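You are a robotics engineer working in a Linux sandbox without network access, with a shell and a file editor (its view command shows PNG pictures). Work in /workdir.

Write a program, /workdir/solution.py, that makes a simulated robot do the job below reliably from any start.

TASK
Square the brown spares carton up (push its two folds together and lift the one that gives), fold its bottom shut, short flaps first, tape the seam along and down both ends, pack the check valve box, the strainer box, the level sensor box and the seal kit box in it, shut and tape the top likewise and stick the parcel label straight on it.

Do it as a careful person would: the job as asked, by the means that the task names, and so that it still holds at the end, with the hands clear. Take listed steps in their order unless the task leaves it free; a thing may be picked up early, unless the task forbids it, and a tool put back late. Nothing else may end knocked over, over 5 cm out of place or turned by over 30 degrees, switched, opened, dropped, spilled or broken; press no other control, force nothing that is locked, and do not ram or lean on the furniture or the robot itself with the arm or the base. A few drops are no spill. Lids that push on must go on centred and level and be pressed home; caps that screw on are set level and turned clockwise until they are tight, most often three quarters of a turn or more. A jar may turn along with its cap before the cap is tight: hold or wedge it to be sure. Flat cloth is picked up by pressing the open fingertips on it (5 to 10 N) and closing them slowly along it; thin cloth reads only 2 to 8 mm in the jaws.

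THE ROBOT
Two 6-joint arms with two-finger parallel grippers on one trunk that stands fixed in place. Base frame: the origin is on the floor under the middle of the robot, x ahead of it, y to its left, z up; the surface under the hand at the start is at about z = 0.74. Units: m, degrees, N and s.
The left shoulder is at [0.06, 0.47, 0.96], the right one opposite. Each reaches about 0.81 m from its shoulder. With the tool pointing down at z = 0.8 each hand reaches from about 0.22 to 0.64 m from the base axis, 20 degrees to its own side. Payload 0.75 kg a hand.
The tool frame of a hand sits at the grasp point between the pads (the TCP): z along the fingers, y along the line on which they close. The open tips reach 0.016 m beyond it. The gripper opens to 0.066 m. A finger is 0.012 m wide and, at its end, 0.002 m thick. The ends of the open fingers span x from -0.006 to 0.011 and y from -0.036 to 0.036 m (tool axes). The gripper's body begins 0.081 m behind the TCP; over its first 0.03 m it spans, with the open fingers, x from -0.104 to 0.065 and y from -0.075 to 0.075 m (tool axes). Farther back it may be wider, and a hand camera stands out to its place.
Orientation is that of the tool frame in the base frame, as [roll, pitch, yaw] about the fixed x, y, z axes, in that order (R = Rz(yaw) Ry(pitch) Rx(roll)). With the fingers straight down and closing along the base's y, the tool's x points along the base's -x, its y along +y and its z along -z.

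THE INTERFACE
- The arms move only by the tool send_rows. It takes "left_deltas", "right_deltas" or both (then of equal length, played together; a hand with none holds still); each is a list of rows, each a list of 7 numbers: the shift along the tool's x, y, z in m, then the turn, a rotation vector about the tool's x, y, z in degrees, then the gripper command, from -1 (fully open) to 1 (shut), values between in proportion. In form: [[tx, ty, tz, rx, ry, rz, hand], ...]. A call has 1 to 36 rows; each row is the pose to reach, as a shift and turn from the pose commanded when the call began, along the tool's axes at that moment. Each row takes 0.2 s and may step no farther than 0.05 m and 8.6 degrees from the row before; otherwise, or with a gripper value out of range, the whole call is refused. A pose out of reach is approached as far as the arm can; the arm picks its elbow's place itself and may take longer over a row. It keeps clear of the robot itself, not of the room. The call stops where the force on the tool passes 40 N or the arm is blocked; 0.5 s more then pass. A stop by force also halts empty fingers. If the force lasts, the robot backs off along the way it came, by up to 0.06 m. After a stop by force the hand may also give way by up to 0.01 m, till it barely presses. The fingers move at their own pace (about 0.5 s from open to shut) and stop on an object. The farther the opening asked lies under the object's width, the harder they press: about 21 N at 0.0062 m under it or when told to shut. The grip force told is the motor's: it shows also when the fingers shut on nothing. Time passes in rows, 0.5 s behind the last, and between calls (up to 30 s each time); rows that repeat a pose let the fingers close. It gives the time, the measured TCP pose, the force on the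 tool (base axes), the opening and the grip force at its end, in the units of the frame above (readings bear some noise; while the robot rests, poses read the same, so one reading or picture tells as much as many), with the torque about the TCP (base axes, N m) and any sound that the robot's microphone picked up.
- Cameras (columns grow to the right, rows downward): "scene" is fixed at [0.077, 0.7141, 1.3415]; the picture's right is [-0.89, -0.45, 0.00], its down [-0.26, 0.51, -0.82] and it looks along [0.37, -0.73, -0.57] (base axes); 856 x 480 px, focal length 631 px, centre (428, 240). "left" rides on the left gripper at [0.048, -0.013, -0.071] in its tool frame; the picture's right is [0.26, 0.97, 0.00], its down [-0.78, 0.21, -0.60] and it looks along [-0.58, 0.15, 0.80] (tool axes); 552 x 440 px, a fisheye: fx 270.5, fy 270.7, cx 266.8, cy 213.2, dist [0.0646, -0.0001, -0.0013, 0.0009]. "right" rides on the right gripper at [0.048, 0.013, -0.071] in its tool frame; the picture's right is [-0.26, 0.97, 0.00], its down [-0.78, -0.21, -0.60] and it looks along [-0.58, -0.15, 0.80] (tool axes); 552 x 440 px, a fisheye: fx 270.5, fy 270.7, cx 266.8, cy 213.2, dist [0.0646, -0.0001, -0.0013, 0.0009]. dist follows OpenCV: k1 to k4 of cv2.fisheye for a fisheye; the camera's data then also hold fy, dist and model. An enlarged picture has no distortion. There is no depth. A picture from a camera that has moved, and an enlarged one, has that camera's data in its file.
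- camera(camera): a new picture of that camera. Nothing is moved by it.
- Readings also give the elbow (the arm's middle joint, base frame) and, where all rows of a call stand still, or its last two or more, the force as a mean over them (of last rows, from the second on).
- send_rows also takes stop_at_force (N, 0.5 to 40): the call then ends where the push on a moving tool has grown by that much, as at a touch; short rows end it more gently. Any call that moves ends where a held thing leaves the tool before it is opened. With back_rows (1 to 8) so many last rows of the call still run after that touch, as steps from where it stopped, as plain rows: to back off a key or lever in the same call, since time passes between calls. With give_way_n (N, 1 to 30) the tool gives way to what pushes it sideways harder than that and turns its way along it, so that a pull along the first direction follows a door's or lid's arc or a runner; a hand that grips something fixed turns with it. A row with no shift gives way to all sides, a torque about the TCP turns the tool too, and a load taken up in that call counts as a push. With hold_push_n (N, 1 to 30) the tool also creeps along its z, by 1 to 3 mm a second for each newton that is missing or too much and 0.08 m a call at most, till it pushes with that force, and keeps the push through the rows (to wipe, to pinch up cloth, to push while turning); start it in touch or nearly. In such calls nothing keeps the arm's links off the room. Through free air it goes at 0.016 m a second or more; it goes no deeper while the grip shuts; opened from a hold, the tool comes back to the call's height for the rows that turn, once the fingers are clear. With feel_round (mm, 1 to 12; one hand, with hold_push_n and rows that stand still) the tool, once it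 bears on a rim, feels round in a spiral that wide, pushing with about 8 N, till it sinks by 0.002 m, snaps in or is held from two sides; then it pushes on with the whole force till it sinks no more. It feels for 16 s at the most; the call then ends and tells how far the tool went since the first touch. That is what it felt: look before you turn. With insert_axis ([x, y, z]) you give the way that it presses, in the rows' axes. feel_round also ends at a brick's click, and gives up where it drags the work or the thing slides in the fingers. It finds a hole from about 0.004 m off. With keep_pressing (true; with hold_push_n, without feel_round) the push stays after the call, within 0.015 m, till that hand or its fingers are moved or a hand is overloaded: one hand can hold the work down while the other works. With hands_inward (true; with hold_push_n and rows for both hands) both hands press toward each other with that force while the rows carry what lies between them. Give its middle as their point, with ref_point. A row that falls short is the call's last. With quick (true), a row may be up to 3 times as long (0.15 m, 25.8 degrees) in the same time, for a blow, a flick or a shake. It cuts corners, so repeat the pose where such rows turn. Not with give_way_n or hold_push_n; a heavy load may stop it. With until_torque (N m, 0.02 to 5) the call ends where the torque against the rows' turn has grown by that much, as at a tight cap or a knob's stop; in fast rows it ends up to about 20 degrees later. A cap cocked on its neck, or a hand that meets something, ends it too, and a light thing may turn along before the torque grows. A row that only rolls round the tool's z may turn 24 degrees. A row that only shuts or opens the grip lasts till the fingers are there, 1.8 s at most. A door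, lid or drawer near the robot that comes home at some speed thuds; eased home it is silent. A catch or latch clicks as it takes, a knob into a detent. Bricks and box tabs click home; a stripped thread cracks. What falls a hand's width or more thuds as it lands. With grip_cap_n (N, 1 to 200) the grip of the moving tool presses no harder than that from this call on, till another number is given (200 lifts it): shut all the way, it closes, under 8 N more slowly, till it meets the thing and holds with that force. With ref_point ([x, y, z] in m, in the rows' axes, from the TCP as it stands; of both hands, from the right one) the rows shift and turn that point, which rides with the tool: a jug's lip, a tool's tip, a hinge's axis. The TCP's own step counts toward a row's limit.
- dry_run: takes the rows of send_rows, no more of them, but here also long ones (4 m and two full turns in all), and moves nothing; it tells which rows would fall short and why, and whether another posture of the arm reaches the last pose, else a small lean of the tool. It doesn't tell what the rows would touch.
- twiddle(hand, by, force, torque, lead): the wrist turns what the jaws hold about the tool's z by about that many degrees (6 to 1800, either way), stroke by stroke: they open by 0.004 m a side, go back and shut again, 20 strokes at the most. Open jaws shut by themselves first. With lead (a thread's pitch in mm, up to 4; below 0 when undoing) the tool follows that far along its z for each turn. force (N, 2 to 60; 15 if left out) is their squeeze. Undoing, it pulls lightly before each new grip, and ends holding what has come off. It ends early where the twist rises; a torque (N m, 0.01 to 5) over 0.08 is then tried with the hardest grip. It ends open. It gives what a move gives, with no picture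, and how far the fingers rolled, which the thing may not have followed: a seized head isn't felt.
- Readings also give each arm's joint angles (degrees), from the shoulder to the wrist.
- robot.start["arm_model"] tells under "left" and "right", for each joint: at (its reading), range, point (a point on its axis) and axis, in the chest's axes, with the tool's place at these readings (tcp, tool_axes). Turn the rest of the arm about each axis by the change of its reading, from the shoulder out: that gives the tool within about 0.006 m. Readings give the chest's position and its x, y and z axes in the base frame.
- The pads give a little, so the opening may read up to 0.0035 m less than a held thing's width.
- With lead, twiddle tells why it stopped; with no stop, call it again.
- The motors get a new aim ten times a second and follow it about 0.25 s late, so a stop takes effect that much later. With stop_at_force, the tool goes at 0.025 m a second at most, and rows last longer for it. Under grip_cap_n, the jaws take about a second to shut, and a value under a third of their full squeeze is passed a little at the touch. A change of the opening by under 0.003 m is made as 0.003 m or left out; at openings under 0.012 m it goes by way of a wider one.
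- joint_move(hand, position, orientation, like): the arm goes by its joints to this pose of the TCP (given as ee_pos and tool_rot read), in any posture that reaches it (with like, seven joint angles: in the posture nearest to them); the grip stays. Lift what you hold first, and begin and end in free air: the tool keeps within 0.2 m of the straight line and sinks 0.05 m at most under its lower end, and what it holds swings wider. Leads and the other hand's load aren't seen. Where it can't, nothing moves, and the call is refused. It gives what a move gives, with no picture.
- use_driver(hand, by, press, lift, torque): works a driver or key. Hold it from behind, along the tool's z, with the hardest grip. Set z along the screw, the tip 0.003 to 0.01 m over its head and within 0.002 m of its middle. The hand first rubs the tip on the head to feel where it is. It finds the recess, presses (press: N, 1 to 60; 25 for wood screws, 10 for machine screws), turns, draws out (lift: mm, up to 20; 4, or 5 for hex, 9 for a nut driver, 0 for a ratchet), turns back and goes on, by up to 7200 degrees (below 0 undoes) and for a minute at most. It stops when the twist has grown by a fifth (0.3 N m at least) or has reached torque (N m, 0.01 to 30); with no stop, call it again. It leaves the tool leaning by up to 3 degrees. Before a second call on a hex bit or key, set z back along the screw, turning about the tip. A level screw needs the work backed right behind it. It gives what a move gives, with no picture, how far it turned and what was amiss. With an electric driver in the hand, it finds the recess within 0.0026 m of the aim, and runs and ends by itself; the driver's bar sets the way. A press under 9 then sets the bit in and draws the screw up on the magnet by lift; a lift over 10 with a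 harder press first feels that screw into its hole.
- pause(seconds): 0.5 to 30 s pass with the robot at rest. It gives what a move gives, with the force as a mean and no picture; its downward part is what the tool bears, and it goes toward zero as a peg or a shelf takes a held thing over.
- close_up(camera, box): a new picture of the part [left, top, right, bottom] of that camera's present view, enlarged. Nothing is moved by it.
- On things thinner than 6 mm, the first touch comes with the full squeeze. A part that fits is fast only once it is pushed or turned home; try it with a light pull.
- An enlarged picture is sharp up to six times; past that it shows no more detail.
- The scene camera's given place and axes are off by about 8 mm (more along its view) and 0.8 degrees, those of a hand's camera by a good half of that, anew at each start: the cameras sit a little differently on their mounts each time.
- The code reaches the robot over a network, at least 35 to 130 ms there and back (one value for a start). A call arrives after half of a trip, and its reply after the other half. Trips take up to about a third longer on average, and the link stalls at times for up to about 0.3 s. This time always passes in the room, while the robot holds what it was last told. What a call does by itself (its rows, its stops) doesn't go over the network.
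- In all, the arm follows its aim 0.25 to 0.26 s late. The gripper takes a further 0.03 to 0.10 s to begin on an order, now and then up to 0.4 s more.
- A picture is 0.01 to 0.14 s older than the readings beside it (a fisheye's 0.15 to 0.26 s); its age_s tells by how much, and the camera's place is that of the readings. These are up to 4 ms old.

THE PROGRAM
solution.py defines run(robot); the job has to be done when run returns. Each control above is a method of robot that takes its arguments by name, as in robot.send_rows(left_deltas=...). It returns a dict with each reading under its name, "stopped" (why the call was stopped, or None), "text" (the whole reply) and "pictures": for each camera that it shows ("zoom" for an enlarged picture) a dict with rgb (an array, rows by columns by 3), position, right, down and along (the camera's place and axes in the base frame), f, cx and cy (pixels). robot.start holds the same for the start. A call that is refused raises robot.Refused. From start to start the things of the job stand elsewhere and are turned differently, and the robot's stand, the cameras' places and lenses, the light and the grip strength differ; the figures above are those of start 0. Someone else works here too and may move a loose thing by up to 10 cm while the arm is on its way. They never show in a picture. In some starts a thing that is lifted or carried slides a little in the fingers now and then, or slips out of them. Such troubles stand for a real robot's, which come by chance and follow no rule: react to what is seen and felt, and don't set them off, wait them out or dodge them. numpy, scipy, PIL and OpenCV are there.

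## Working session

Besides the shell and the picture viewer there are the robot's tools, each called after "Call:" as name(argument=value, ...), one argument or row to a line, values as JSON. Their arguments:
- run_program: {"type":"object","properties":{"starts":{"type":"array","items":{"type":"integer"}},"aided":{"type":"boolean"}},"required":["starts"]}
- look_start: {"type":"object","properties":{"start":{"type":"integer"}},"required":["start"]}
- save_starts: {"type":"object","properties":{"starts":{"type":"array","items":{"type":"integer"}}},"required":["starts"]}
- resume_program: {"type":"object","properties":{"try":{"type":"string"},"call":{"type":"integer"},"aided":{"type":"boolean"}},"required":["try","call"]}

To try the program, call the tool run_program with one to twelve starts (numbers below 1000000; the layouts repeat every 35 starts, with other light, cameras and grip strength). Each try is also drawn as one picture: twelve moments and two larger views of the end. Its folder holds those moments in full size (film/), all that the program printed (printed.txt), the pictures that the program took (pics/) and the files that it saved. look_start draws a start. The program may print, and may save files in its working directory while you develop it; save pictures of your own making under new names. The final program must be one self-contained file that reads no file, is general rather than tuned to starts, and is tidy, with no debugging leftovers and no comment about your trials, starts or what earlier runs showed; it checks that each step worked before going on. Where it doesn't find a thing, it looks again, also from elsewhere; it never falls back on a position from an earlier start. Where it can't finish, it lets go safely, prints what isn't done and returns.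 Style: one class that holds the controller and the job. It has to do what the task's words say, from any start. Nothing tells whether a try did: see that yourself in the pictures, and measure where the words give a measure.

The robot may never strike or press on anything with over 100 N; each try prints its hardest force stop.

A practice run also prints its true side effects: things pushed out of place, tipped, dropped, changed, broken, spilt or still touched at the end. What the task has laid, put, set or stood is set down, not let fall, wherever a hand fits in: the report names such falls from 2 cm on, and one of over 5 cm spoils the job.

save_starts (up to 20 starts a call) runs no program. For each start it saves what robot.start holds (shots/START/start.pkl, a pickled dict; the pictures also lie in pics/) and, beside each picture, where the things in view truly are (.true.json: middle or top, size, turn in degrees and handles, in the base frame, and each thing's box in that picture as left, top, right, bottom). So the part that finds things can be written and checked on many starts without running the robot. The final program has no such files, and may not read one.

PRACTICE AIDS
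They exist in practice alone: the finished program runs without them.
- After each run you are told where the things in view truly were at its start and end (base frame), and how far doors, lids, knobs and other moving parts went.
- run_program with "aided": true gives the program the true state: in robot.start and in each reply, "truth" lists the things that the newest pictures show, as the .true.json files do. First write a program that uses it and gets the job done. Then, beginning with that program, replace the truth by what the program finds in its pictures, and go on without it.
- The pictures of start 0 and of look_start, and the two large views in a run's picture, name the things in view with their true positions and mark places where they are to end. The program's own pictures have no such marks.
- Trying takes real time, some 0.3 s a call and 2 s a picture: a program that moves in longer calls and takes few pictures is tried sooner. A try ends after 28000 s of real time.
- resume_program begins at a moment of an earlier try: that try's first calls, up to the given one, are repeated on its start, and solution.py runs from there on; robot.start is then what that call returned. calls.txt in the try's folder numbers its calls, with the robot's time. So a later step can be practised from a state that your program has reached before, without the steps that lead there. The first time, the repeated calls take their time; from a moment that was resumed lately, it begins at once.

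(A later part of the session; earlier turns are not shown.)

View /workdir/tmp/m.png

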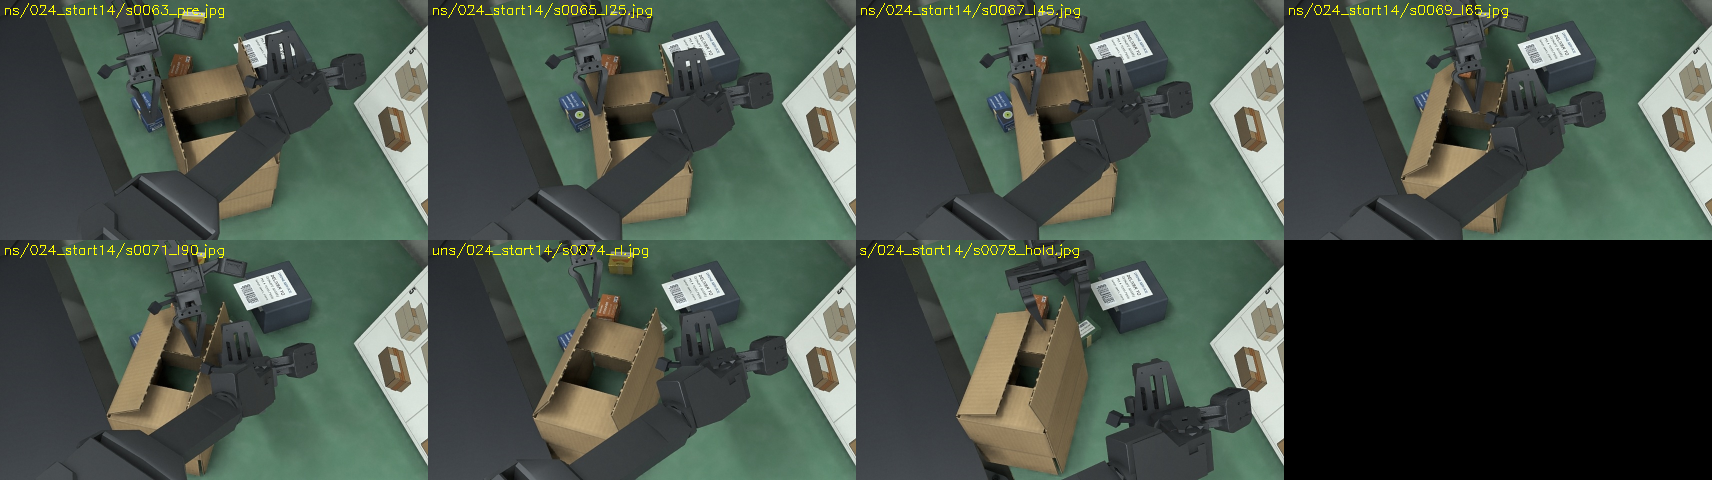

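```bash
cd /workdir; ls; ls dev src runs; cat mk; cat src/00_geom.py
```

```text
dev
last
lg
mk
mt
pics
runs
shots
solution.py
src
start0
tmp
tools_montage.py
dev:
an.py
an_base.py
an_cal.py
an_cal2.py
an_tape.py
base.py
consts.py
devtail.py
e1.py
e2.py
e3.py
e4.py
e5.py
mock.py
plot_lay.py
x1.py
x2.py
x3.py
x4.py
x5.py
x6.py
x7.py

runs:
003_start10
004_start10
005_start2
006_start2
007_start10
008_start14
008_start22
008_start30
009_start14
009_start22
010_start14
010_start22
011_start14
011_start22
012_start14
013_start14
014_start14
015_start14
015_start22
015_start30
016_start14
016_start22
016_start30
017_start14
018_start14
019_start14
019_start22
020_start14
021_start14
022_start14
023_start14
024_start14

src:
00_geom.py
20_motion.py
#!/usr/bin/env python3
# ./mk dev/exp.py [run state]  -> dev solution.py ;  ./mk final -> clean solution.py
import sys,glob,pickle,base64,zlib,os
os.chdir('/workdir')
src=''.join(open(f).read() for f in sorted(glob.glob('src/*.py')) if sys.argv[1]=='final' or '99_' not in f)
if sys.argv[1]!='final':
    st=''
    if len(sys.argv)>2:
        raw=open(f'runs/{sys.argv[2]}/state_{sys.argv[3]}.pkl','rb').read(); st=base64.b64encode(zlib.compress(raw)).decode(); print('resume call',pickle.loads(raw)['n'])
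    src+=open('dev/devtail.py').read()+open('dev/consts.py').read()+f'STATE={st!r}\nFROM={(sys.argv[3] if st else None)!r}\n'+open(sys.argv[1]).read()
compile(src,'solution.py','exec'); open('solution.py','w').write(src)
"""Erects, tapes, packs and labels a carton with two soft arms."""
import cv2
import numpy as np
from scipy.ndimage import map_coordinates
from scipy.optimize import least_squares
from scipy.spatial.transform import Rotation

TABLE = 0.74
UP = np.array([0.0, 0.0, 1.0])
SIDE = {"left": 1, "right": -1}
LOW = np.array([-175.0, -104, 2, -175, -105, -175])
HIGH = np.array([175.0, 70, 178, 175, 126, 175])
JAW = 0.066


class Trouble(Exception):
    """A step could not be done."""


# ---------------------------------------------------------------- geometry

def vec(*values):
    return np.array(values, float)


def unit(v):
    v = np.asarray(v, float)
    return v / np.linalg.norm(v, axis=-1, keepdims=True)


def sin(degrees):
    return np.sin(np.radians(degrees))


def cos(degrees):
    return np.cos(np.radians(degrees))


def heading(v):
    return np.degrees(np.arctan2(v[1], v[0]))


def wrap(degrees, period=360):
    return (degrees + period / 2) % period - period / 2


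def rx(degrees):
    c, s = cos(degrees), sin(degrees)
    return np.array([[1, 0, 0], [0, c, -s], [0, s, c]])


def ry(degrees):
    c, s = cos(degrees), sin(degrees)
    return np.array([[c, 0, s], [0, 1, 0], [-s, 0, c]])


def rz(degrees):
    c, s = cos(degrees), sin(degrees)
    return np.array([[c, -s, 0], [s, c, 0], [0, 0, 1]])


def turn(rotvec):
    return cv2.Rodrigues(np.radians(np.asarray(rotvec, float)))[0]


def turn_of(matrix):
    return Rotation.from_matrix(matrix[:3, :3]).as_rotvec(degrees=True)


def pose(position=(0, 0, 0), matrix=None):
    frame = np.eye(4)
    frame[:3, 3] = position
    if matrix is not None:
        frame[:3, :3] = matrix
    return frame


def inv(frame):
    return pose(-frame[:3, :3].T @ frame[:3, 3], frame[:3, :3].T)


def carry(frame, points):
    return np.asarray(points, float) @ frame[:3, :3].T + frame[:3, 3]


def shifted(frame, by):
    return pose(frame[:3, 3] + np.asarray(by, float), frame[:3, :3])


def blend(a, b, share):
    return pose(a[:3, 3] + (b[:3, 3] - a[:3, 3]) * share,
                a[:3, :3] @ turn(turn_of(inv(a) @ b) * share))


def aim(z, x=None, y=None):
    """Axes with the given z, and with x or y as near to the given one as can be."""
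    z = unit(z)
    x = unit(np.cross(y, z)) if x is None else unit(x - z * (np.asarray(x) @ z))
    return np.column_stack([x, np.cross(z, x), z])


def tool_at(place, matrix, point=(0, 0, 0)):
    """The tool pose that brings a point of the tool to a place."""
    return pose(np.asarray(place, float) - matrix @ np.asarray(point, float), matrix)


# -------------------------------------------------------------- kinematics

def links(hand, q):
    """Tool pose, joint axes and joint places at the joint angles q."""
    s = SIDE[hand]
    waist = rz(-s * q[0])
    upper = waist @ ry(q[1])
    fore = upper @ ry(q[2])
    rolled = fore @ rz(-s * q[3])
    bent = rolled @ ry(q[4])
    shoulder = vec(0.06, 0.47 * s, 0.96)
    elbow = shoulder + upper @ vec(0.06, 0, 0.3)
    wrist = elbow + 0.3 * fore[:, 2]
    tool = pose(wrist + 0.2 * bent[:, 2], bent @ rz(-s * q[5]))
    axes = [-s * UP, waist[:, 1], waist[:, 1], -s * fore[:, 2], rolled[:, 1], -s * bent[:, 2]]
    return tool, np.array(axes), np.array([shoulder, shoulder, elbow, wrist, wrist, wrist])


def forward(hand, q):
    return links(hand, q)[0]


def inverse(hand, tool, near=None, margin=3.0):
    """Joint angles for a tool pose (the wrist posture nearest to near), or None."""
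    s = SIDE[hand]
    w = tool[:3, 3] - 0.2 * tool[:3, 2] - vec(0.06, 0.47 * s, 0.96)
    out, far, upper = np.hypot(w[0], w[1]), np.linalg.norm(w), np.hypot(0.06, 0.3)
    if not 0.1 < far < 0.602:
        return None
    lean = np.degrees(np.arctan2(out, w[2]) - np.arccos((far ** 2 + upper ** 2 - 0.09) / (2 * far * upper)))
    q1, q2 = -s * heading(w), lean - heading((0.3, 0.06))
    q3 = heading((w[2] - upper * cos(lean), out - upper * sin(lean))) % 360 - q2
    m = (rz(-s * q1) @ ry(q2 + q3)).T @ tool[:3, :3]
    q4, q6 = -s * heading(m[:2, 2]), -s * heading((-m[2, 0], m[2, 1]))
    q5 = np.degrees(np.arccos(np.clip(m[2, 2], -1, 1)))
    both = [vec(q1, q2, q3, wrap(q4), q5, wrap(q6)), vec(q1, q2, q3, wrap(q4 + 180), -q5, wrap(q6 + 180))]
    if near is None:
        q = min(both, key=lambda q: abs(q[3]))
    else:
        q = min(both, key=lambda q: np.abs(q - near)[3:5].sum())
    return q if (q > LOW + margin).all() and (q < HIGH - margin).all() else None


def weight_torques(hand, q, load=None):
    """Torque of the arm's own weight, and of a load (mass, place in the tool), on each joint."""
    tool, axes, places = links(hand, q)
    shoulder, elbow, wrist = places[1:4]
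    masses = [(1, 0.80, shoulder + 0.65 * (elbow - shoulder)), (2, 0.32, elbow + 0.35 * (wrist - elbow)),
              (3, 0.41, elbow + 0.85 * (wrist - elbow)), (4, 0.12, carry(tool, (0, 0, -0.15))),
              (5, 0.55, carry(tool, (-0.015, 0, -0.1)))]
    if load is not None:
        masses.append((5, load[0], carry(tool, load[1])))
    torques = np.zeros(6)
    for last, mass, place in masses:
        lever = place - places[:last + 1]
        torques[:last + 1] += 9.81 * mass * (axes[:last + 1, 1] * lever[:, 0] - axes[:last + 1, 0] * lever[:, 1])
    return torques


def hand_points(opening=JAW):
    """Outermost points of the gripper in the tool frame."""
    points = []
    for s in (-1, 1):
        points += [(x, s * (opening / 2 + 0.002), 0.016) for x in (-0.006, 0.008)]
        points += [(x, s * (opening / 2 + y), -0.058) for x in (-0.031, 0.028) for y in (0.006, 0.028)]
        points += [(x, s * (opening / 2 + y), -0.02) for x in (-0.018, 0.018) for y in (0.003, 0.014)]
        points += [(x, s * 0.075, z) for x in (-0.025, 0.025) for z in (-0.078, -0.105)]
        points += [(x, s * 0.025, z) for x in (0.04, 0.065) for z in (-0.07, -0.095)]
        points += [(x, s * 0.022, z) for x in (-0.115, -0.06) for z in (-0.088, -0.135)]
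        points += [(x, s * 0.035, z) for x in (-0.035, 0.035) for z in (-0.15, -0.22)]
    return np.array(points)


# ----------------------------------------------------------------- cameras

def project(view, points):
    local = (np.asarray(points, float) - view["pose"][:3, 3]) @ view["pose"][:3, :3]
    if view.get("model") == "fisheye":
        out = np.hypot(local[..., 0], local[..., 1]) + 1e-12
        angle = np.arctan2(out, local[..., 2])
        scale = angle * np.polyval([*view["dist"][::-1], 1], angle ** 2) / out
    else:
        scale = 1 / np.maximum(local[..., 2], 1e-3)
    return local[..., :2] * scale[..., None] * (view["f"], view.get("fy", view["f"])) + (view["cx"], view["cy"])


def rays(view, pixels):
    flat = (np.asarray(pixels, float) - (view["cx"], view["cy"])) / (view["f"], view.get("fy", view["f"]))
    depth = np.ones(flat.shape[:-1])
    if view.get("model") == "fisheye":
        angle = out = np.linalg.norm(flat, axis=-1) + 1e-12
        for _ in range(8):
            angle = out / np.polyval([*view["dist"][::-1], 1], angle ** 2)
        flat, depth = flat * (np.sin(angle) / out)[..., None], np.cos(angle)
    return unit(np.concatenate([flat, depth[..., None]], -1)) @ view["pose"][:3, :3].T


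def on_level(view, pixels, height):
    ray, eye = rays(view, pixels), view["pose"][:3, 3]
    return eye + ray * ((height - eye[2]) / np.minimum(ray[..., 2], -0.02))[..., None]


def camera_pose(picture):
    axes = np.column_stack([picture["right"], picture["down"], picture["along"]])
    return pose(picture["position"], Rotation.from_matrix(axes).as_matrix())


def nudge(values):
    """A small pose from a shift in mm and a turn in degrees."""
    return pose(np.asarray(values[:3]) / 1000, turn(values[3:6]))
```

```bash
cd /workdir; cat src/20_motion.py; cat dev/devtail.py
```

```text
# --------------------------------------------------------------- the robot

class CartonPacker:
    """The controller of both arms, and the job."""

    def __init__(self, robot):
        self.robot = robot
        self.reading = robot.start
        self.offset = {hand: np.zeros(6) for hand in SIDE}
        self.flex = {hand: vec(0, 0, -0.1, -0.1, -0.1, 0) for hand in SIDE}
        self.mount = {hand: inv(self.read_pose(hand)) @ camera_pose(robot.start["pictures"][hand]) for hand in SIDE}
        self.mount_error = {hand: np.eye(4) for hand in SIDE}
        self.scene_error = np.eye(4)
        self.load = {hand: None for hand in SIDE}
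        self.grip = {hand: -1.0 for hand in SIDE}
        self.command = {hand: self.read_pose(hand) for hand in SIDE}
        self.goal = {hand: self.joints(hand) for hand in SIDE}
        self.drag = {hand: np.zeros(6) for hand in SIDE}
        self.trim = {hand: np.zeros(6) for hand in SIDE}
        self.adrift = {hand: True for hand in SIDE}

    # ---- readings

    def call(self, name, **arguments):
        reply = getattr(self.robot, name)(**arguments)
        self.reading = {**self.reading, **reply}
        return reply

    def read_pose(self, hand):
        axes = Rotation.from_euler("xyz", self.reading[hand + "_tool_rot"], degrees=True)
        return pose(self.reading[hand + "_ee_pos"], axes.as_matrix())

    def read_joints(self, hand):
        return np.delete(np.array(self.reading[hand + "_joint angles"], float), 2)

    def joint_error(self, hand, q):
        return self.offset[hand] + self.flex[hand] * weight_torques(hand, q, self.load[hand])

    def joints(self, hand):
        """The true joint angles, as far as the calibration knows them."""
        q = self.read_joints(hand)
        return q + self.joint_error(hand, q)

    def where(self, hand):
        return forward(hand, self.joints(hand))

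    def aimed(self, hand):
        return forward(hand, self.goal[hand])

    def opening(self, hand):
        return self.reading[hand + "_opening"]

    # ---- motion

    def command_for(self, hand, q, drag):
        """The pose to ask for, so that the joints come to rest at q despite sag and friction."""
        torques = weight_torques(hand, q, self.load[hand])
        sag = vec(0, 0.21, 0.08, 0.6, 0.25, 0) * torques
        friction = vec(0.13, 0.5 + 0.06 * torques[1], 0.25, 0.1, 0.15, 0.15)
        asked = q - self.joint_error(hand, q) - sag + friction * drag + self.trim[hand]
        asked[2] = max(asked[2], 19)
        return forward(hand, asked)

    def anchor(self, hand):
        """Makes the commanded pose known again, in free air."""
        self.goal[hand], self.trim[hand], self.drag[hand] = self.joints(hand), np.zeros(6), np.zeros(6)
        self.joint_move(hand, self.goal[hand])

    def joint_move(self, hand, q):
        target = self.command_for(hand, q, 0)
        angles = Rotation.from_matrix(target[:3, :3]).as_euler("xyz", degrees=True)
        reply = self.call("joint_move", hand=hand, position=target[:3, 3].tolist(), orientation=angles.tolist(),
                          like=np.insert(q, 2, 0).tolist())
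        self.command[hand], self.goal[hand], self.adrift[hand] = target, q, bool(reply["stopped"])

    def follow(self, paths, grips=None, rest=0, **options):
        """Plays joint paths of one or both arms together. Tells whether they ran to their end."""
        count = max(len(path) for path in paths.values()) + rest
        self.grip.update(grips or {})
        steps = {hand: [] for hand in paths}
        for hand, path in paths.items():
            q, drag = self.goal[hand], self.drag[hand]
            for goal in (list(path) + [path[-1]] * count)[:count]:
                drag = np.clip(drag + (goal - q) / 0.4, -1, 1)
                steps[hand].append((goal, drag, self.command_for(hand, goal, drag)))
                q = goal
        for first in range(0, count, 18 if count > 36 and options else 36):
            part = {hand: steps[hand][first:first + (18 if count > 36 and options else 36)] for hand in paths}
            if not self.send(part, options):
                return False
        return True

    def send(self, part, options):
        rows = {}
        for hand, steps in part.items():
            moves = [inv(self.command[hand]) @ step[2] for step in steps]
            rows[hand + "_deltas"] = [[*map(float, move[:3, 3]), *map(float, turn_of(move)), self.grip[hand]]
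                                      for move in moves]
        reply = self.call("send_rows", **rows, **options)
        for hand, steps in part.items():
            self.goal[hand], self.drag[hand], self.command[hand] = steps[-1]
            if reply["stopped"]:
                self.command[hand], self.goal[hand] = self.read_pose(hand), self.joints(hand)
                self.adrift[hand] = True
        return not reply["stopped"]

    def glide(self, left=None, right=None, step=0.02, twist=6.0, **options):
        """Moves the tools along straight lines through the given poses."""
        ways = {hand: way if isinstance(way, list) else [way]
                for hand, way in (("left", left), ("right", right)) if way is not None}
        legs = max(len(way) for way in ways.values())
        ways = {hand: [self.aimed(hand)] + (way + [way[-1]] * legs)[:legs] for hand, way in ways.items()}
        paths = {hand: [self.goal[hand]] for hand in ways}
        for leg in range(legs):
            moves = [inv(way[leg]) @ way[leg + 1] for way in ways.values()]
            count = max(max(np.linalg.norm(m[:3, 3]) / step, np.linalg.norm(turn_of(m)) / twist) for m in moves)
            count = max(1, int(np.ceil(count - 1e-6)))
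            for hand, way in ways.items():
                for i in range(count):
                    q = inverse(hand, blend(way[leg], way[leg + 1], (i + 1) / count), paths[hand][-1], 1.5)
                    if q is None or np.abs(q - paths[hand][-1]).max() > 60:
                        raise Trouble(f"the {hand} hand cannot reach {way[leg + 1][:3, 3].round(3)}")
                    paths[hand].append(q)
        return self.follow({hand: path[1:] for hand, path in paths.items()}, **options)

    def swing(self, left=None, right=None, step=0.03, twist=6.5, **options):
        """Moves the arms in free air straight through the given joint angles."""
        paths = {}
        for hand, way in (("left", left), ("right", right)):
            if way is None:
                continue
            if self.adrift[hand]:
                self.anchor(hand)
            self.trim[hand] = np.zeros(6)
            way = [self.goal[hand]] + (way if isinstance(way, list) else [way])
            paths[hand] = [q for a, b in zip(way, way[1:]) for q in self.joint_steps(hand, a, b, step, twist)]
        return self.follow(paths, **options)

    @staticmethod
    def joint_steps(hand, start, end, step, twist):
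        probes = [forward(hand, start + (end - start) * share) for share in np.linspace(0, 1, 13)]
        moves = [inv(a) @ b for a, b in zip(probes, probes[1:])]
        count = 12 * max(max(np.linalg.norm(m[:3, 3]) / step, np.linalg.norm(turn_of(m)) / twist) for m in moves)
        count = int(np.ceil(max(count, np.abs(end - start).max() / 10, 1)))
        return [start + (end - start) * (i + 1) / count for i in range(count)]

    def settle(self, *hands, within=0.002, rounds=3):
        """Trims the command, in free air, till the tools stand where they are aimed."""
        for _ in range(rounds):
            off = [hand for hand in hands
                   if np.linalg.norm(self.where(hand)[:3, 3] - self.aimed(hand)[:3, 3]) > within]
            if not off:
                break
            for hand in off:
                self.trim[hand] = np.clip(self.trim[hand] + 0.8 * (self.goal[hand] - self.joints(hand)), -1.5, 1.5)
            self.follow({hand: [self.goal[hand]] for hand in off}, rest=1)

    def jaws(self, hand, opening, **options):
        self.follow({hand: [self.goal[hand]]}, {hand: float(np.clip(1 - 2 * opening / JAW, -1, 1))}, 3, **options)

    # ---- pictures

    def view_of(self, camera, picture):
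        view = {key: picture[key] for key in ("rgb", "f", "fy", "cx", "cy", "dist", "model") if key in picture}
        view["camera"], view["told"] = camera, camera_pose(picture)
        if camera == "scene":
            view["pose"] = self.scene_error @ view["told"]
        else:
            view["q"], view["opening"] = self.read_joints(camera), self.opening(camera)
            view["lens"] = inv(self.read_pose(camera) @ self.mount[camera]) @ view["told"]
            view["pose"] = self.where(camera) @ self.mount[camera] @ self.mount_error[camera] @ view["lens"]
        return view

    def look(self, camera):
        return self.view_of(camera, self.call("camera", camera=camera)["pictures"][camera])


# ======== development only
import time,signal,pickle,builtins,base64,zlib,traceback
np.set_printoptions(precision=4, suppress=True, linewidth=200)
_T0=time.time(); _LOG=[]
def log(*a):
    if not _LOG: _LOG.append(open('log.txt','w'))
    builtins.print(*a,file=_LOG[0],flush=True)
def keep(name,obj): pickle.dump(obj,open(name+'.pkl','wb'))
def thing(tr,n): return [t for t in tr if t['name']==n][0]
WATCH=[]
def brief(truth):
    o=[];c=''
    for t in truth or []:
        n=t['name'].replace('brown spares carton','C')
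        if 'now' in t: o.append(f"{''.join(w[0] for w in n.split()[1:])}={t['now']:.0f}")
        elif n=='C': c+=f"C={t['centre']} yaw {t['yaw']} tilt {t['tilt']} "
        elif any(w in n for w in WATCH): c+=f"{n.split()[-1]}={t['centre']} y{t['yaw']} t{t['tilt']} "
    return c+' '.join(sorted(o))
class Dev(CartonPacker):
    n=0; limit=2400
    def call(s,name,**kw):
        if time.time()-_T0>s.limit: raise SystemExit('watchdog')
        signal.alarm(400)
        r=super().call(name,**kw); s.n+=1
        if r.get('stopped'): log('STOP',s.n,r['stopped'])
        for k in r:
            if 'sound' in k or 'hear' in k: log('SOUND',s.n,r[k])
        return r
    def show(s,tag='',*hands):
        for h in hands or SIDE:
            M=s.where(h); C=s.aimed(h)
            log(f"[{s.n}] {tag} {h[0]} p={M[:3,3].round(3)} e={np.round(1000*(M[:3,3]-C[:3,3])).astype(int)} a={turn_of(M@inv(C)).round(1)} F={np.round(s.reading[h+'_ft_force']).astype(int)} o={s.opening(h)} q={s.read_joints(h).round().astype(int)}")
    def snap(s,tag,X=None,half=.3,cam='scene'):
        if cam!='scene' or X is None: r=s.call('camera',camera=cam); p=r['pictures'][cam]
        else:
            v=s.scene0; u=project(v,X); hx=np.clip(half*v['f']/np.linalg.norm(X-v['pose'][:3,3]),72,420); hy=hx*.56
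            x=np.clip(u[0],hx,856-hx); y=np.clip(u[1],hy,480-hy)
            r=s.call('close_up',camera='scene',box=[int(x-hx),int(y-hy),int(x+hx),int(y+hy)]); p=r['pictures']['zoom']
        cv2.imwrite(f's{s.n:04d}_{tag}.jpg',p['rgb'][...,::-1]); s.truth=r.get('truth'); log(f'    [{s.n}]',tag,brief(s.truth))
        v=s.view_of(cam,p); keep(f's{s.n:04d}',(v,s.truth)); return v
    def mark(s,name):
        keep('state_'+name,{**{k:v for k,v in s.__dict__.items() if k not in('robot','reading')},'reading':{k:v for k,v in s.reading.items() if k not in('pictures','truth','text')}}); log('== mark',name,'call',s.n,'t',s.reading['time_s'],'wall',int(time.time()-_T0))
def begin(robot):
    signal.alarm(400)
    c=Dev.__new__(Dev)
    if STATE:
        c.__dict__.update(pickle.loads(zlib.decompress(base64.b64decode(STATE)))); c.robot=robot; c.reading={**c.reading,**robot.start}
    else:
        c.__init__(robot); c.scene0=c.view_of('scene',robot.start['pictures']['scene']); c.truth0=robot.start.get('truth')
        c.which=int(np.argmin([np.linalg.norm(np.array(p)-c.scene0['told'][:3,3]) for p in CAMS]))
        if c.which in CAL:
            for h in SIDE:
                b=np.array(CAL[c.which][h]); c.offset[h]=b[:6]; c.flex[h]=b[12:18]; c.mount_error[h]=nudge(b[6:12])
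    return c
def peek(c,tag,X,w=170):
    u=project(c.scene0,X); h=int(w*.6); x=int(np.clip(u[0],w,856-w)); y=int(np.clip(u[1],h,480-h))
    r=c.call('close_up',camera='scene',box=[x-w,y-h,x+w,y+h]); c.truth=r.get('truth'); log(f'    [{c.n}]',tag,brief(c.truth))
    cv2.imwrite(f's{c.n:04d}_{tag}.jpg',r['pictures']['zoom']['rgb'][...,::-1])
PARK=vec(-15,-10,80,0,90,0)
def gun_truth(c,guess):
    t=thing(c.truth,'blue tape gun')
    if 'handles' not in t: return guess
    d=np.array(t['handles'][0])-t['centre']
    def res(x):
        R=guess[:3,:3]@turn(x); h=np.hypot(*R[:2,0])
        return [*(1000*(R@vec(-.0935,-.017,0)-d)),wrap(heading(R[:,0])-t['yaw'])*h*2,2*(np.degrees(np.arccos(R[2,2]))-t['tilt']),*(x*.02)]
    return pose(t['centre'],guess[:3,:3]@turn(least_squares(res,np.zeros(3)).x))
```

```bash
cd /workdir; cat dev/x5.py; echo ------; cat dev/x6.py; echo ------; cat dev/x7.py
```

```text
WATCH[:]=['gun','tape']
ROLLER=vec(.1415,-.0505,0)
def gun_at(P,s,lean):
    u=-UP*cos(lean)-s*sin(lean); w=np.cross(UP,s)
    return tool_at(P,np.column_stack([u,np.cross(w,u),w]),ROLLER)
def gun(c,p,sd,flip):
    c.swing(PARK,inverse('right',pose((.42,-.55,1.0),aim(vec(-.3,0,-1),vec(-1,0,0)))),rest=1); c.snap('g',cam='right')
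    t=thing(c.truth,'blue tape gun'); G=pose((*t['centre'][:2],.769),rz(t['yaw'])); u,v=G[:3,0],G[:3,1]
    R=aim(u*cos(p)-UP*sin(p),u if flip else -u); T=pose(carry(G,(-.052,-.017,-.006)),R)
    c.swing(right=inverse('right',shifted(T,(0,0,.09))),rest=1); c.settle('right')
    c.glide(right=T,step=.01,rest=1); c.settle('right'); c.jaws('right',0); c.show('shut','right'); c.snap('shut',cam='right')
    grip=inv(G)@c.where('right')
    c.load['right']=(.4,carry(inv(grip),(.02,0,0)))
    def regrip(tag):
        nonlocal grip
        G1=gun_truth(c,c.where('right')@inv(grip)); new=inv(G1)@c.where('right'); log(tag,'roller',carry(G1,ROLLER).round(3),'grip',new[:3,3].round(3),turn_of(new@inv(grip)).round(1)); return new
    c.glide(right=shifted(T,(0,0,.2)),step=.015,rest=2); c.snap('lift',cam='right'); grip=regrip('lift')
    t=thing(c.truth0,'brown spares carton'); M=carry(pose((*t['centre'][:2],TABLE),rz(t['yaw'])),(.08,0.0,0)); s=vec(cos(sd),sin(sd),0)
    at=lambda d,z,l: gun_at(M+s*d+UP*(z+.012+.011),s,l)@grip
    c.swing(right=inverse('right',at(-.1,.08,-10),c.goal['right']),rest=1); c.settle('right'); c.snap('hang',cam='right'); grip=regrip('hang')
    c.swing(left=inverse('left',tool_at(M+(vec(-0.1,.3,.15) if flip else vec(-.06,.24,.13)),aim(vec(0.4 if flip else .35,-1,-.5),-UP))),rest=1)
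    def both(tag):
        c.show(tag,'right'); peek(c,tag,M,110); regrip(tag); c.snap(tag,cam='left')
    both('ready'); c.mark('ready')
    c.glide(right=at(-.1,-.008,-10),step=.008,rest=1); both('press')
    c.glide(right=at(-.04,-.008,-10),step=.006,rest=1); both('p1')
    c.glide(right=at(.04,-.008,-10),step=.006,rest=1); both('p2')
    c.glide(right=at(.04,-.005,-36),twist=3,rest=1); both('l36')
    c.glide(right=at(.1,.03,-36),step=.004,rest=1); both('pull')
    c.glide(right=at(.1,.07,-70),step=.004,twist=2,rest=1); both('l70')
    c.glide(right=at(.12,.07,-70),step=.004,rest=1); both('pull')
    c.glide(right=at(.12,.12,-30),step=.008,rest=1); both('up')
    log([t for t in c.truth if 'carton' not in t['name'] and 'box' not in t['name']])
def square(c):
    t=thing(c.truth0,'brown spares carton'); C=pose((*t['centre'][:2],TABLE),rz(t['yaw'])); ex,ey=C[:3,0],C[:3,1]; mid=carry(C,(.0,0,.08))
    def chisel(hand,x,z,a,y=0,off=None):
        s=SIDE[hand]; R=aim(s*ex*sin(a)-UP*cos(a),-ey)
        return tool_at(carry(C,(x,y,z)),R,(0,(np.sign(R[:,1]@(s*ex+UP)))*(.002*(a<80) if off is None else off),.016))
    L=lambda x,z,a=42: chisel('left',x,z,a); R=lambda x,z,a=40: chisel('right',x,z,a,0,-.033)
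    arc=lambda a,r=.143,t=40: R(.11+r*cos(a),.0035+r*sin(a),t)
    c.swing(inverse('left',L(-.135,.12)),inverse('right',R(.285,.12)),grips={'left':1,'right':-1})
    c.glide(L(-.13,.02),R(.28,.02),rest=1); c.settle('left','right')
    c.glide(L(-.122,.0025),R(.272,.009),step=.006,rest=1); c.settle('left','right',within=.001); c.show('down')
    c.glide(L(-.107,.0025),R(.25,.009),step=.004,rest=1); c.show('touch')
    c.glide(right=[arc(a,.138) for a in range(4,21,2)],rest=1); c.show('lift'); peek(c,'lift',mid)
    c.glide(right=[arc(a) for a in range(22,61,4)]+[arc(a,.146) for a in range(62,91,4)],rest=1); peek(c,'90',mid,250)
    c.glide(right=[arc(90,.146,3)],rest=1);  c.glide(right=[arc(90,.139,3)],step=.003,rest=1); c.show('press','right'); peek(c,'press',mid,250)
    c.glide(left=[L(-.135,.004),L(-.16,.1,42),L(-.27,.15,42)],step=.015,rest=1); peek(c,'over',mid,250)
    c.mark('top')
    top=lambda a: R(.11+.15*cos(a),.003+.15*sin(a)-.0105*np.clip((150-a)/40,0,1),3)
    A=np.arange(90,146,5); c.glide(right=[top(a) for a in A],step=.01,rest=2); c.show('o','right'); peek(c,'o',mid,250)
    c.glide(right=[top(a) for a in A[::-1]],step=.01,rest=1); peek(c,'b',mid,250)
    c.glide(right=shifted(c.aimed('right'),UP*.04+ex*.02),step=.005,rest=2); peek(c,'rest',mid,250)
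    c.call('pause',seconds=10); peek(c,'rest',mid,250)
    c.mark('rest')
    t=thing(c.truth,'brown spares carton'); C=pose((*t['centre'][:2],TABLE),rz(t['yaw'])); ex,ey=C[:3,0],C[:3,1]
    R=lambda x,z,a=40: chisel('right',x,z,a)
    c.glide([L(-.17,.15,50),L(-.14,.107,55)],[R(.17,.2,45),R(.14,.107,90)],grips={'right':-1},rest=1); c.settle('left','right')
    c.glide(L(-.116,.107,55),R(.116,.107,90),step=.005,rest=1); peek(c,'near',mid,250)
    c.glide(L(-.107,.107,55),R(.106,.107,90),step=.003,rest=1); c.show('squeeze'); peek(c,'squeeze',mid,250)
    c.C=C; c.mark('held')
def turn_up(c):
    C=c.C; ex,ey=C[:3,0],C[:3,1]; mid=carry(C,(.0,0,.14))
    A=pose(carry(C,(0,0,.107)),C[:3,:3]); l0=c.aimed('left'); r0=inv(A)@c.aimed('right')
    def both(dy,z,roll,pitch=0,skew=0):
        B=shifted(A,ey*dy+UP*(z-.107)); tip=pose((.106,0,0))
        return shifted(l0,B[:3,3]-A[:3,3]),B@tip@pose(matrix=ry(-pitch)@rx(-roll))@inv(tip)@r0
    def go(*W,**k): c.glide([w[0] for w in W],[w[1] for w in W],**k)
    go(both(0,.19,0),step=.01,rest=1); c.show('up'); peek(c,'up',mid,250)
    go(both(0.02,.19,45),both(0.03,.19,90),twist=5,rest=1); c.show('rolled'); peek(c,'rolled',mid,250)
    c.mark('air')
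    go(both(0.03,.15,90,25),both(0.03,.12,90,25),step=.008,twist=4,rest=1); c.show('set'); peek(c,'set',mid,250)
    c.mark('set')
    c.glide(shifted(c.aimed('left'),-ex*.06),shifted(c.aimed('right'),ex*.06),step=.006,rest=1); peek(c,'free',mid,250)
    c.call('pause',seconds=10); peek(c,'free',mid,250)
    c.mark('free')
def run(robot):
    c=begin(robot)
    if c.which==14: square(c); turn_up(c)
    else: gun(c,50,68,0)
------
MOCK=__name__=='<run_path>'
def stand_truth(c):
    t=thing(c.truth,'brown spares carton'); w=[x['now'] for x in c.truth if x['name'].endswith(('left wall','right wall'))]; th=w[0] if w else 90
    R=rz(t['yaw']+180); return pose(vec(*t['centre'][:2],TABLE)+R@vec(-.075*cos(th),-.075*sin(th),0),R)
def grab(c):
    t=thing(c.truth,'brown spares carton'); C=pose((*t['centre'][:2],TABLE),rz(t['yaw'])); ex,ey=C[:3,0],C[:3,1]; mid=carry(C,(.0,0,.14))
    def tip(hand,x,z,a):
        s=SIDE[hand]; R=aim(s*ex*sin(a)-UP*cos(a),-ey)
        return tool_at(carry(C,(x,-.032,z)),R,(0,0,.016))
    L=lambda x,z,a: tip('left',x,z,a); R=lambda x,z,a: tip('right',x,z,a)
    c.glide([L(-.17,.15,50),L(-.14,.1,55)],[R(.17,.2,45),R(.14,.1,90)],grips={'right':-1},rest=1); c.settle('left','right')
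    c.glide(L(-.118,.1,55),R(.118,.1,90),step=.005,rest=1)
    c.glide(L(-.104,.1,55),R(.103,.1,90),step=.003,rest=1); c.show('squeeze'); peek(c,'squeeze',mid,250)
    A=pose(carry(C,(0,-.032,.1)),C[:3,:3]); l0=inv(A)@c.aimed('left'); r0=inv(A)@c.aimed('right')
    goal=pose((.41,-.122,0),rz(-98))
    def both(share,z,roll):
        B=blend(A,goal,share); B[2,3]=TABLE+z
        return B@l0,B@pose(matrix=rx(-roll))@r0
    def go(*W,**k): c.glide([w[0] for w in W],[w[1] for w in W],**k)
    for w in ((0,.13,0),(0,.2,0),(0,.2,45),(0,.2,90),(.5,.2,90),(1,.2,90)):
        go(both(*w),step=.01,twist=5,rest=1); c.show(w); peek(c,'roll',mid,250)
        assert MOCK or thing(c.truth,'brown spares carton')['centre'][2]>.75
    go(both(1,.163,90),step=.008,twist=4,rest=1); c.show('set'); peek(c,'set',mid,250)
    ex=goal[:3,0]
    c.glide(shifted(c.aimed('left'),-ex*.05),shifted(c.aimed('right'),ex*.05),step=.008,rest=1); peek(c,'free',mid,250)
    c.K=stand_truth(c) if thing(c.truth,'brown spares carton')['tilt']>80 else pose((.385,-.118,TABLE),rz(82)); log(c.K); c.mark('free')
def shorts(c):
    K=c.K; X,Y=K[:3,0],K[:3,1]; mid=carry(K,(0,0,.17)); H=.168
    def tip(hand,a,r,t,off=.002):
        s=SIDE[hand]; R=aim(-s*X*sin(t)-UP*cos(t),UP-s*X)
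        return tool_at(carry(K,(s*(.11-r*sin(a)+off*cos(a)),0,H+r*cos(a)+off*sin(a))),R,(.007*np.clip((100-t-a)/10,-1,1),0,.016))
    def go(W,**k): c.glide([tip('left',*w) for w in W],[tip('right',*w) for w in W],**k)
    c.glide(shifted(c.aimed('left'),UP*.05),shifted(c.aimed('right'),UP*.06),grips={'left':1,'right':1})
    c.swing(*[inverse(h,tip(h,0,.055,55,.06),c.goal[h]) for h in SIDE]); go([(0,.055,55,.015)],rest=1); c.settle('left','right'); peek(c,'pre',mid,200)
    tilt=lambda a: np.interp(a,[0,60,130,150],[55,50,30,22])
    last=0
    for most,hold in ((90,0),(90,10),(110,0),(125,0),(140,0)):
        go([(a,.055,tilt(a)) for a in np.arange(last,most+1,5)],rest=1); peek(c,f'f{most}',mid,200); c.show(most)
        if hold: c.call('pause',seconds=hold)
        go([(a,.055,tilt(a)) for a in np.arange(most,most-71,-10)],rest=1); peek(c,f'r{most}',mid,200); last=most-70
        c.mark(f'r{most}')
def run(robot):
    c=begin(robot); grab(c); shorts(c)
------
MOCK=__name__=='<run_path>'
WATCH[:]=['tape']
def stand_truth(c):
    t=thing(c.truth,'brown spares carton'); w=[x['now'] for x in c.truth if x['name'].endswith(('left wall','right wall'))]; th=w[0] if w else 90
    R=rz(t['yaw']+180); return pose(vec(*t['centre'][:2],TABLE)+R@vec(-.075*cos(th),-.075*sin(th),0),R)
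def shorts(c,most,hold,first=0):
    K=c.K; X,Y=K[:3,0],K[:3,1]; mid=carry(K,(0,0,.17)); H=.168
    def tip(hand,a,r,t,off=.002):
        s=SIDE[hand]; R=aim(-s*X*sin(t)-UP*cos(t),Y)
        return tool_at(carry(K,(s*(.11-r*sin(a)+off*cos(a)),0,H+r*cos(a)+off*sin(a))),R,(0,.034*np.sign(R[2,1]),.016))
    def go(W,**k): c.glide([tip('left',*w) for w in W],[tip('right',*w) for w in W],**k)
    if not first: c.glide(shifted(c.aimed('left'),UP*.03),shifted(c.aimed('right'),UP*.04+X*-.03),grips={'left':-1,'right':-1})
    c.swing(*[inverse(h,tip(h,first,.045,50,.05),c.goal[h]) for h in SIDE],grips={'left':-1,'right':-1}); go([(first,.045,50,.015)],rest=1); c.settle('left','right')
    tilt=lambda a: np.interp(a,[0,60,100,150],[50,45,33,20])
    go([(a,.045,tilt(a)) for a in np.arange(first,most+1,4)],rest=1); c.show(most); c.settle('left','right'); peek(c,f'f{most}',mid,200); c.show(most)
    c.call('pause',seconds=hold)
    go([(a,.045,tilt(a)) for a in np.arange(most,49,-10)]+[(50,.07,45,.04)],rest=1); peek(c,f'r{most}',mid,200)
    c.trim={h:np.zeros(6) for h in SIDE}
    c.mark(f'shorts{most}')
def longs(c):
    if not MOCK: c.K=stand_truth(c)
    K=c.K; X,Y=K[:3,0],K[:3,1]; mid=carry(K,(0,0,.17)); H=.1715
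    def tip(hand,a,r,off=.002,x=0,t=46):
        s=SIDE[hand]; R=aim(-s*X*sin(t)-UP*cos(t),Y)
        return tool_at(carry(K,(s*x,s*(.075-r*sin(a)+off*cos(a)),H+r*cos(a)+off*sin(a))),R,(-s*.007*cos(a),0,.016))
    def go(W,**k): c.glide([tip('left',*w) for w in W],[tip('right',*w) for w in W],**k)
    go([(0,.13,-.06,.08),(0,.12,.02,.04),(0,.064,.02,-.016)],grips={'left':1,'right':1},rest=1); c.settle('left','right'); peek(c,'pre',mid,200)
    last=0; on=lambda a:(a,np.interp(a,[25,90],[.064,.05]),.002,np.interp(a,[0,25,50],[-.016,-.008,0]))
    for most in (25,45,65,90):
        go([on(a) for a in np.arange(last,most+1,5)],rest=1); peek(c,f'l{most}',mid,200); c.show(most); last=most
        if most==25 and min([t['now'] for t in c.truth if t['name'].endswith(('front bottom flap','back bottom flap'))])<10:
            go([(0,.064,.02,-.016),(0,.12,.02,.04),(0,.13,-.06,.08)],rest=1); peek(c,'jam',mid,200)
            if not MOCK: c.K=stand_truth(c)
            return False
    c.call('pause',seconds=10)
    go([on(a) for a in np.arange(90,29,-10)]+[(30,.09,.02,.06)],rest=1); peek(c,'rl',mid,200)
    c.mark('longs'); return True
def hold(c):
    c.K=K=c.K if MOCK else stand_truth(c); X,Y=K[:3,0],K[:3,1]; mid=carry(K,(0,0,.17)); H=.1735
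    T=lambda z: tool_at(carry(K,(.075,0,H+z)),aim(-X*sin(30)-UP*cos(30),UP-X),(-.006,0,.016))
    c.glide(right=shifted(c.aimed('right'),-X*.1+UP*.02))
    c.swing(left=inverse('left',T(.09),c.goal['left']),grips={'left':-1},rest=1); c.settle('left')
    c.glide(left=T(-.008),step=.008,rest=1); c.show('hold','left'); peek(c,'hold',mid,200)
    c.mark('hold')
def run(robot):
    c=begin(robot); longs(c); hold(c)
```

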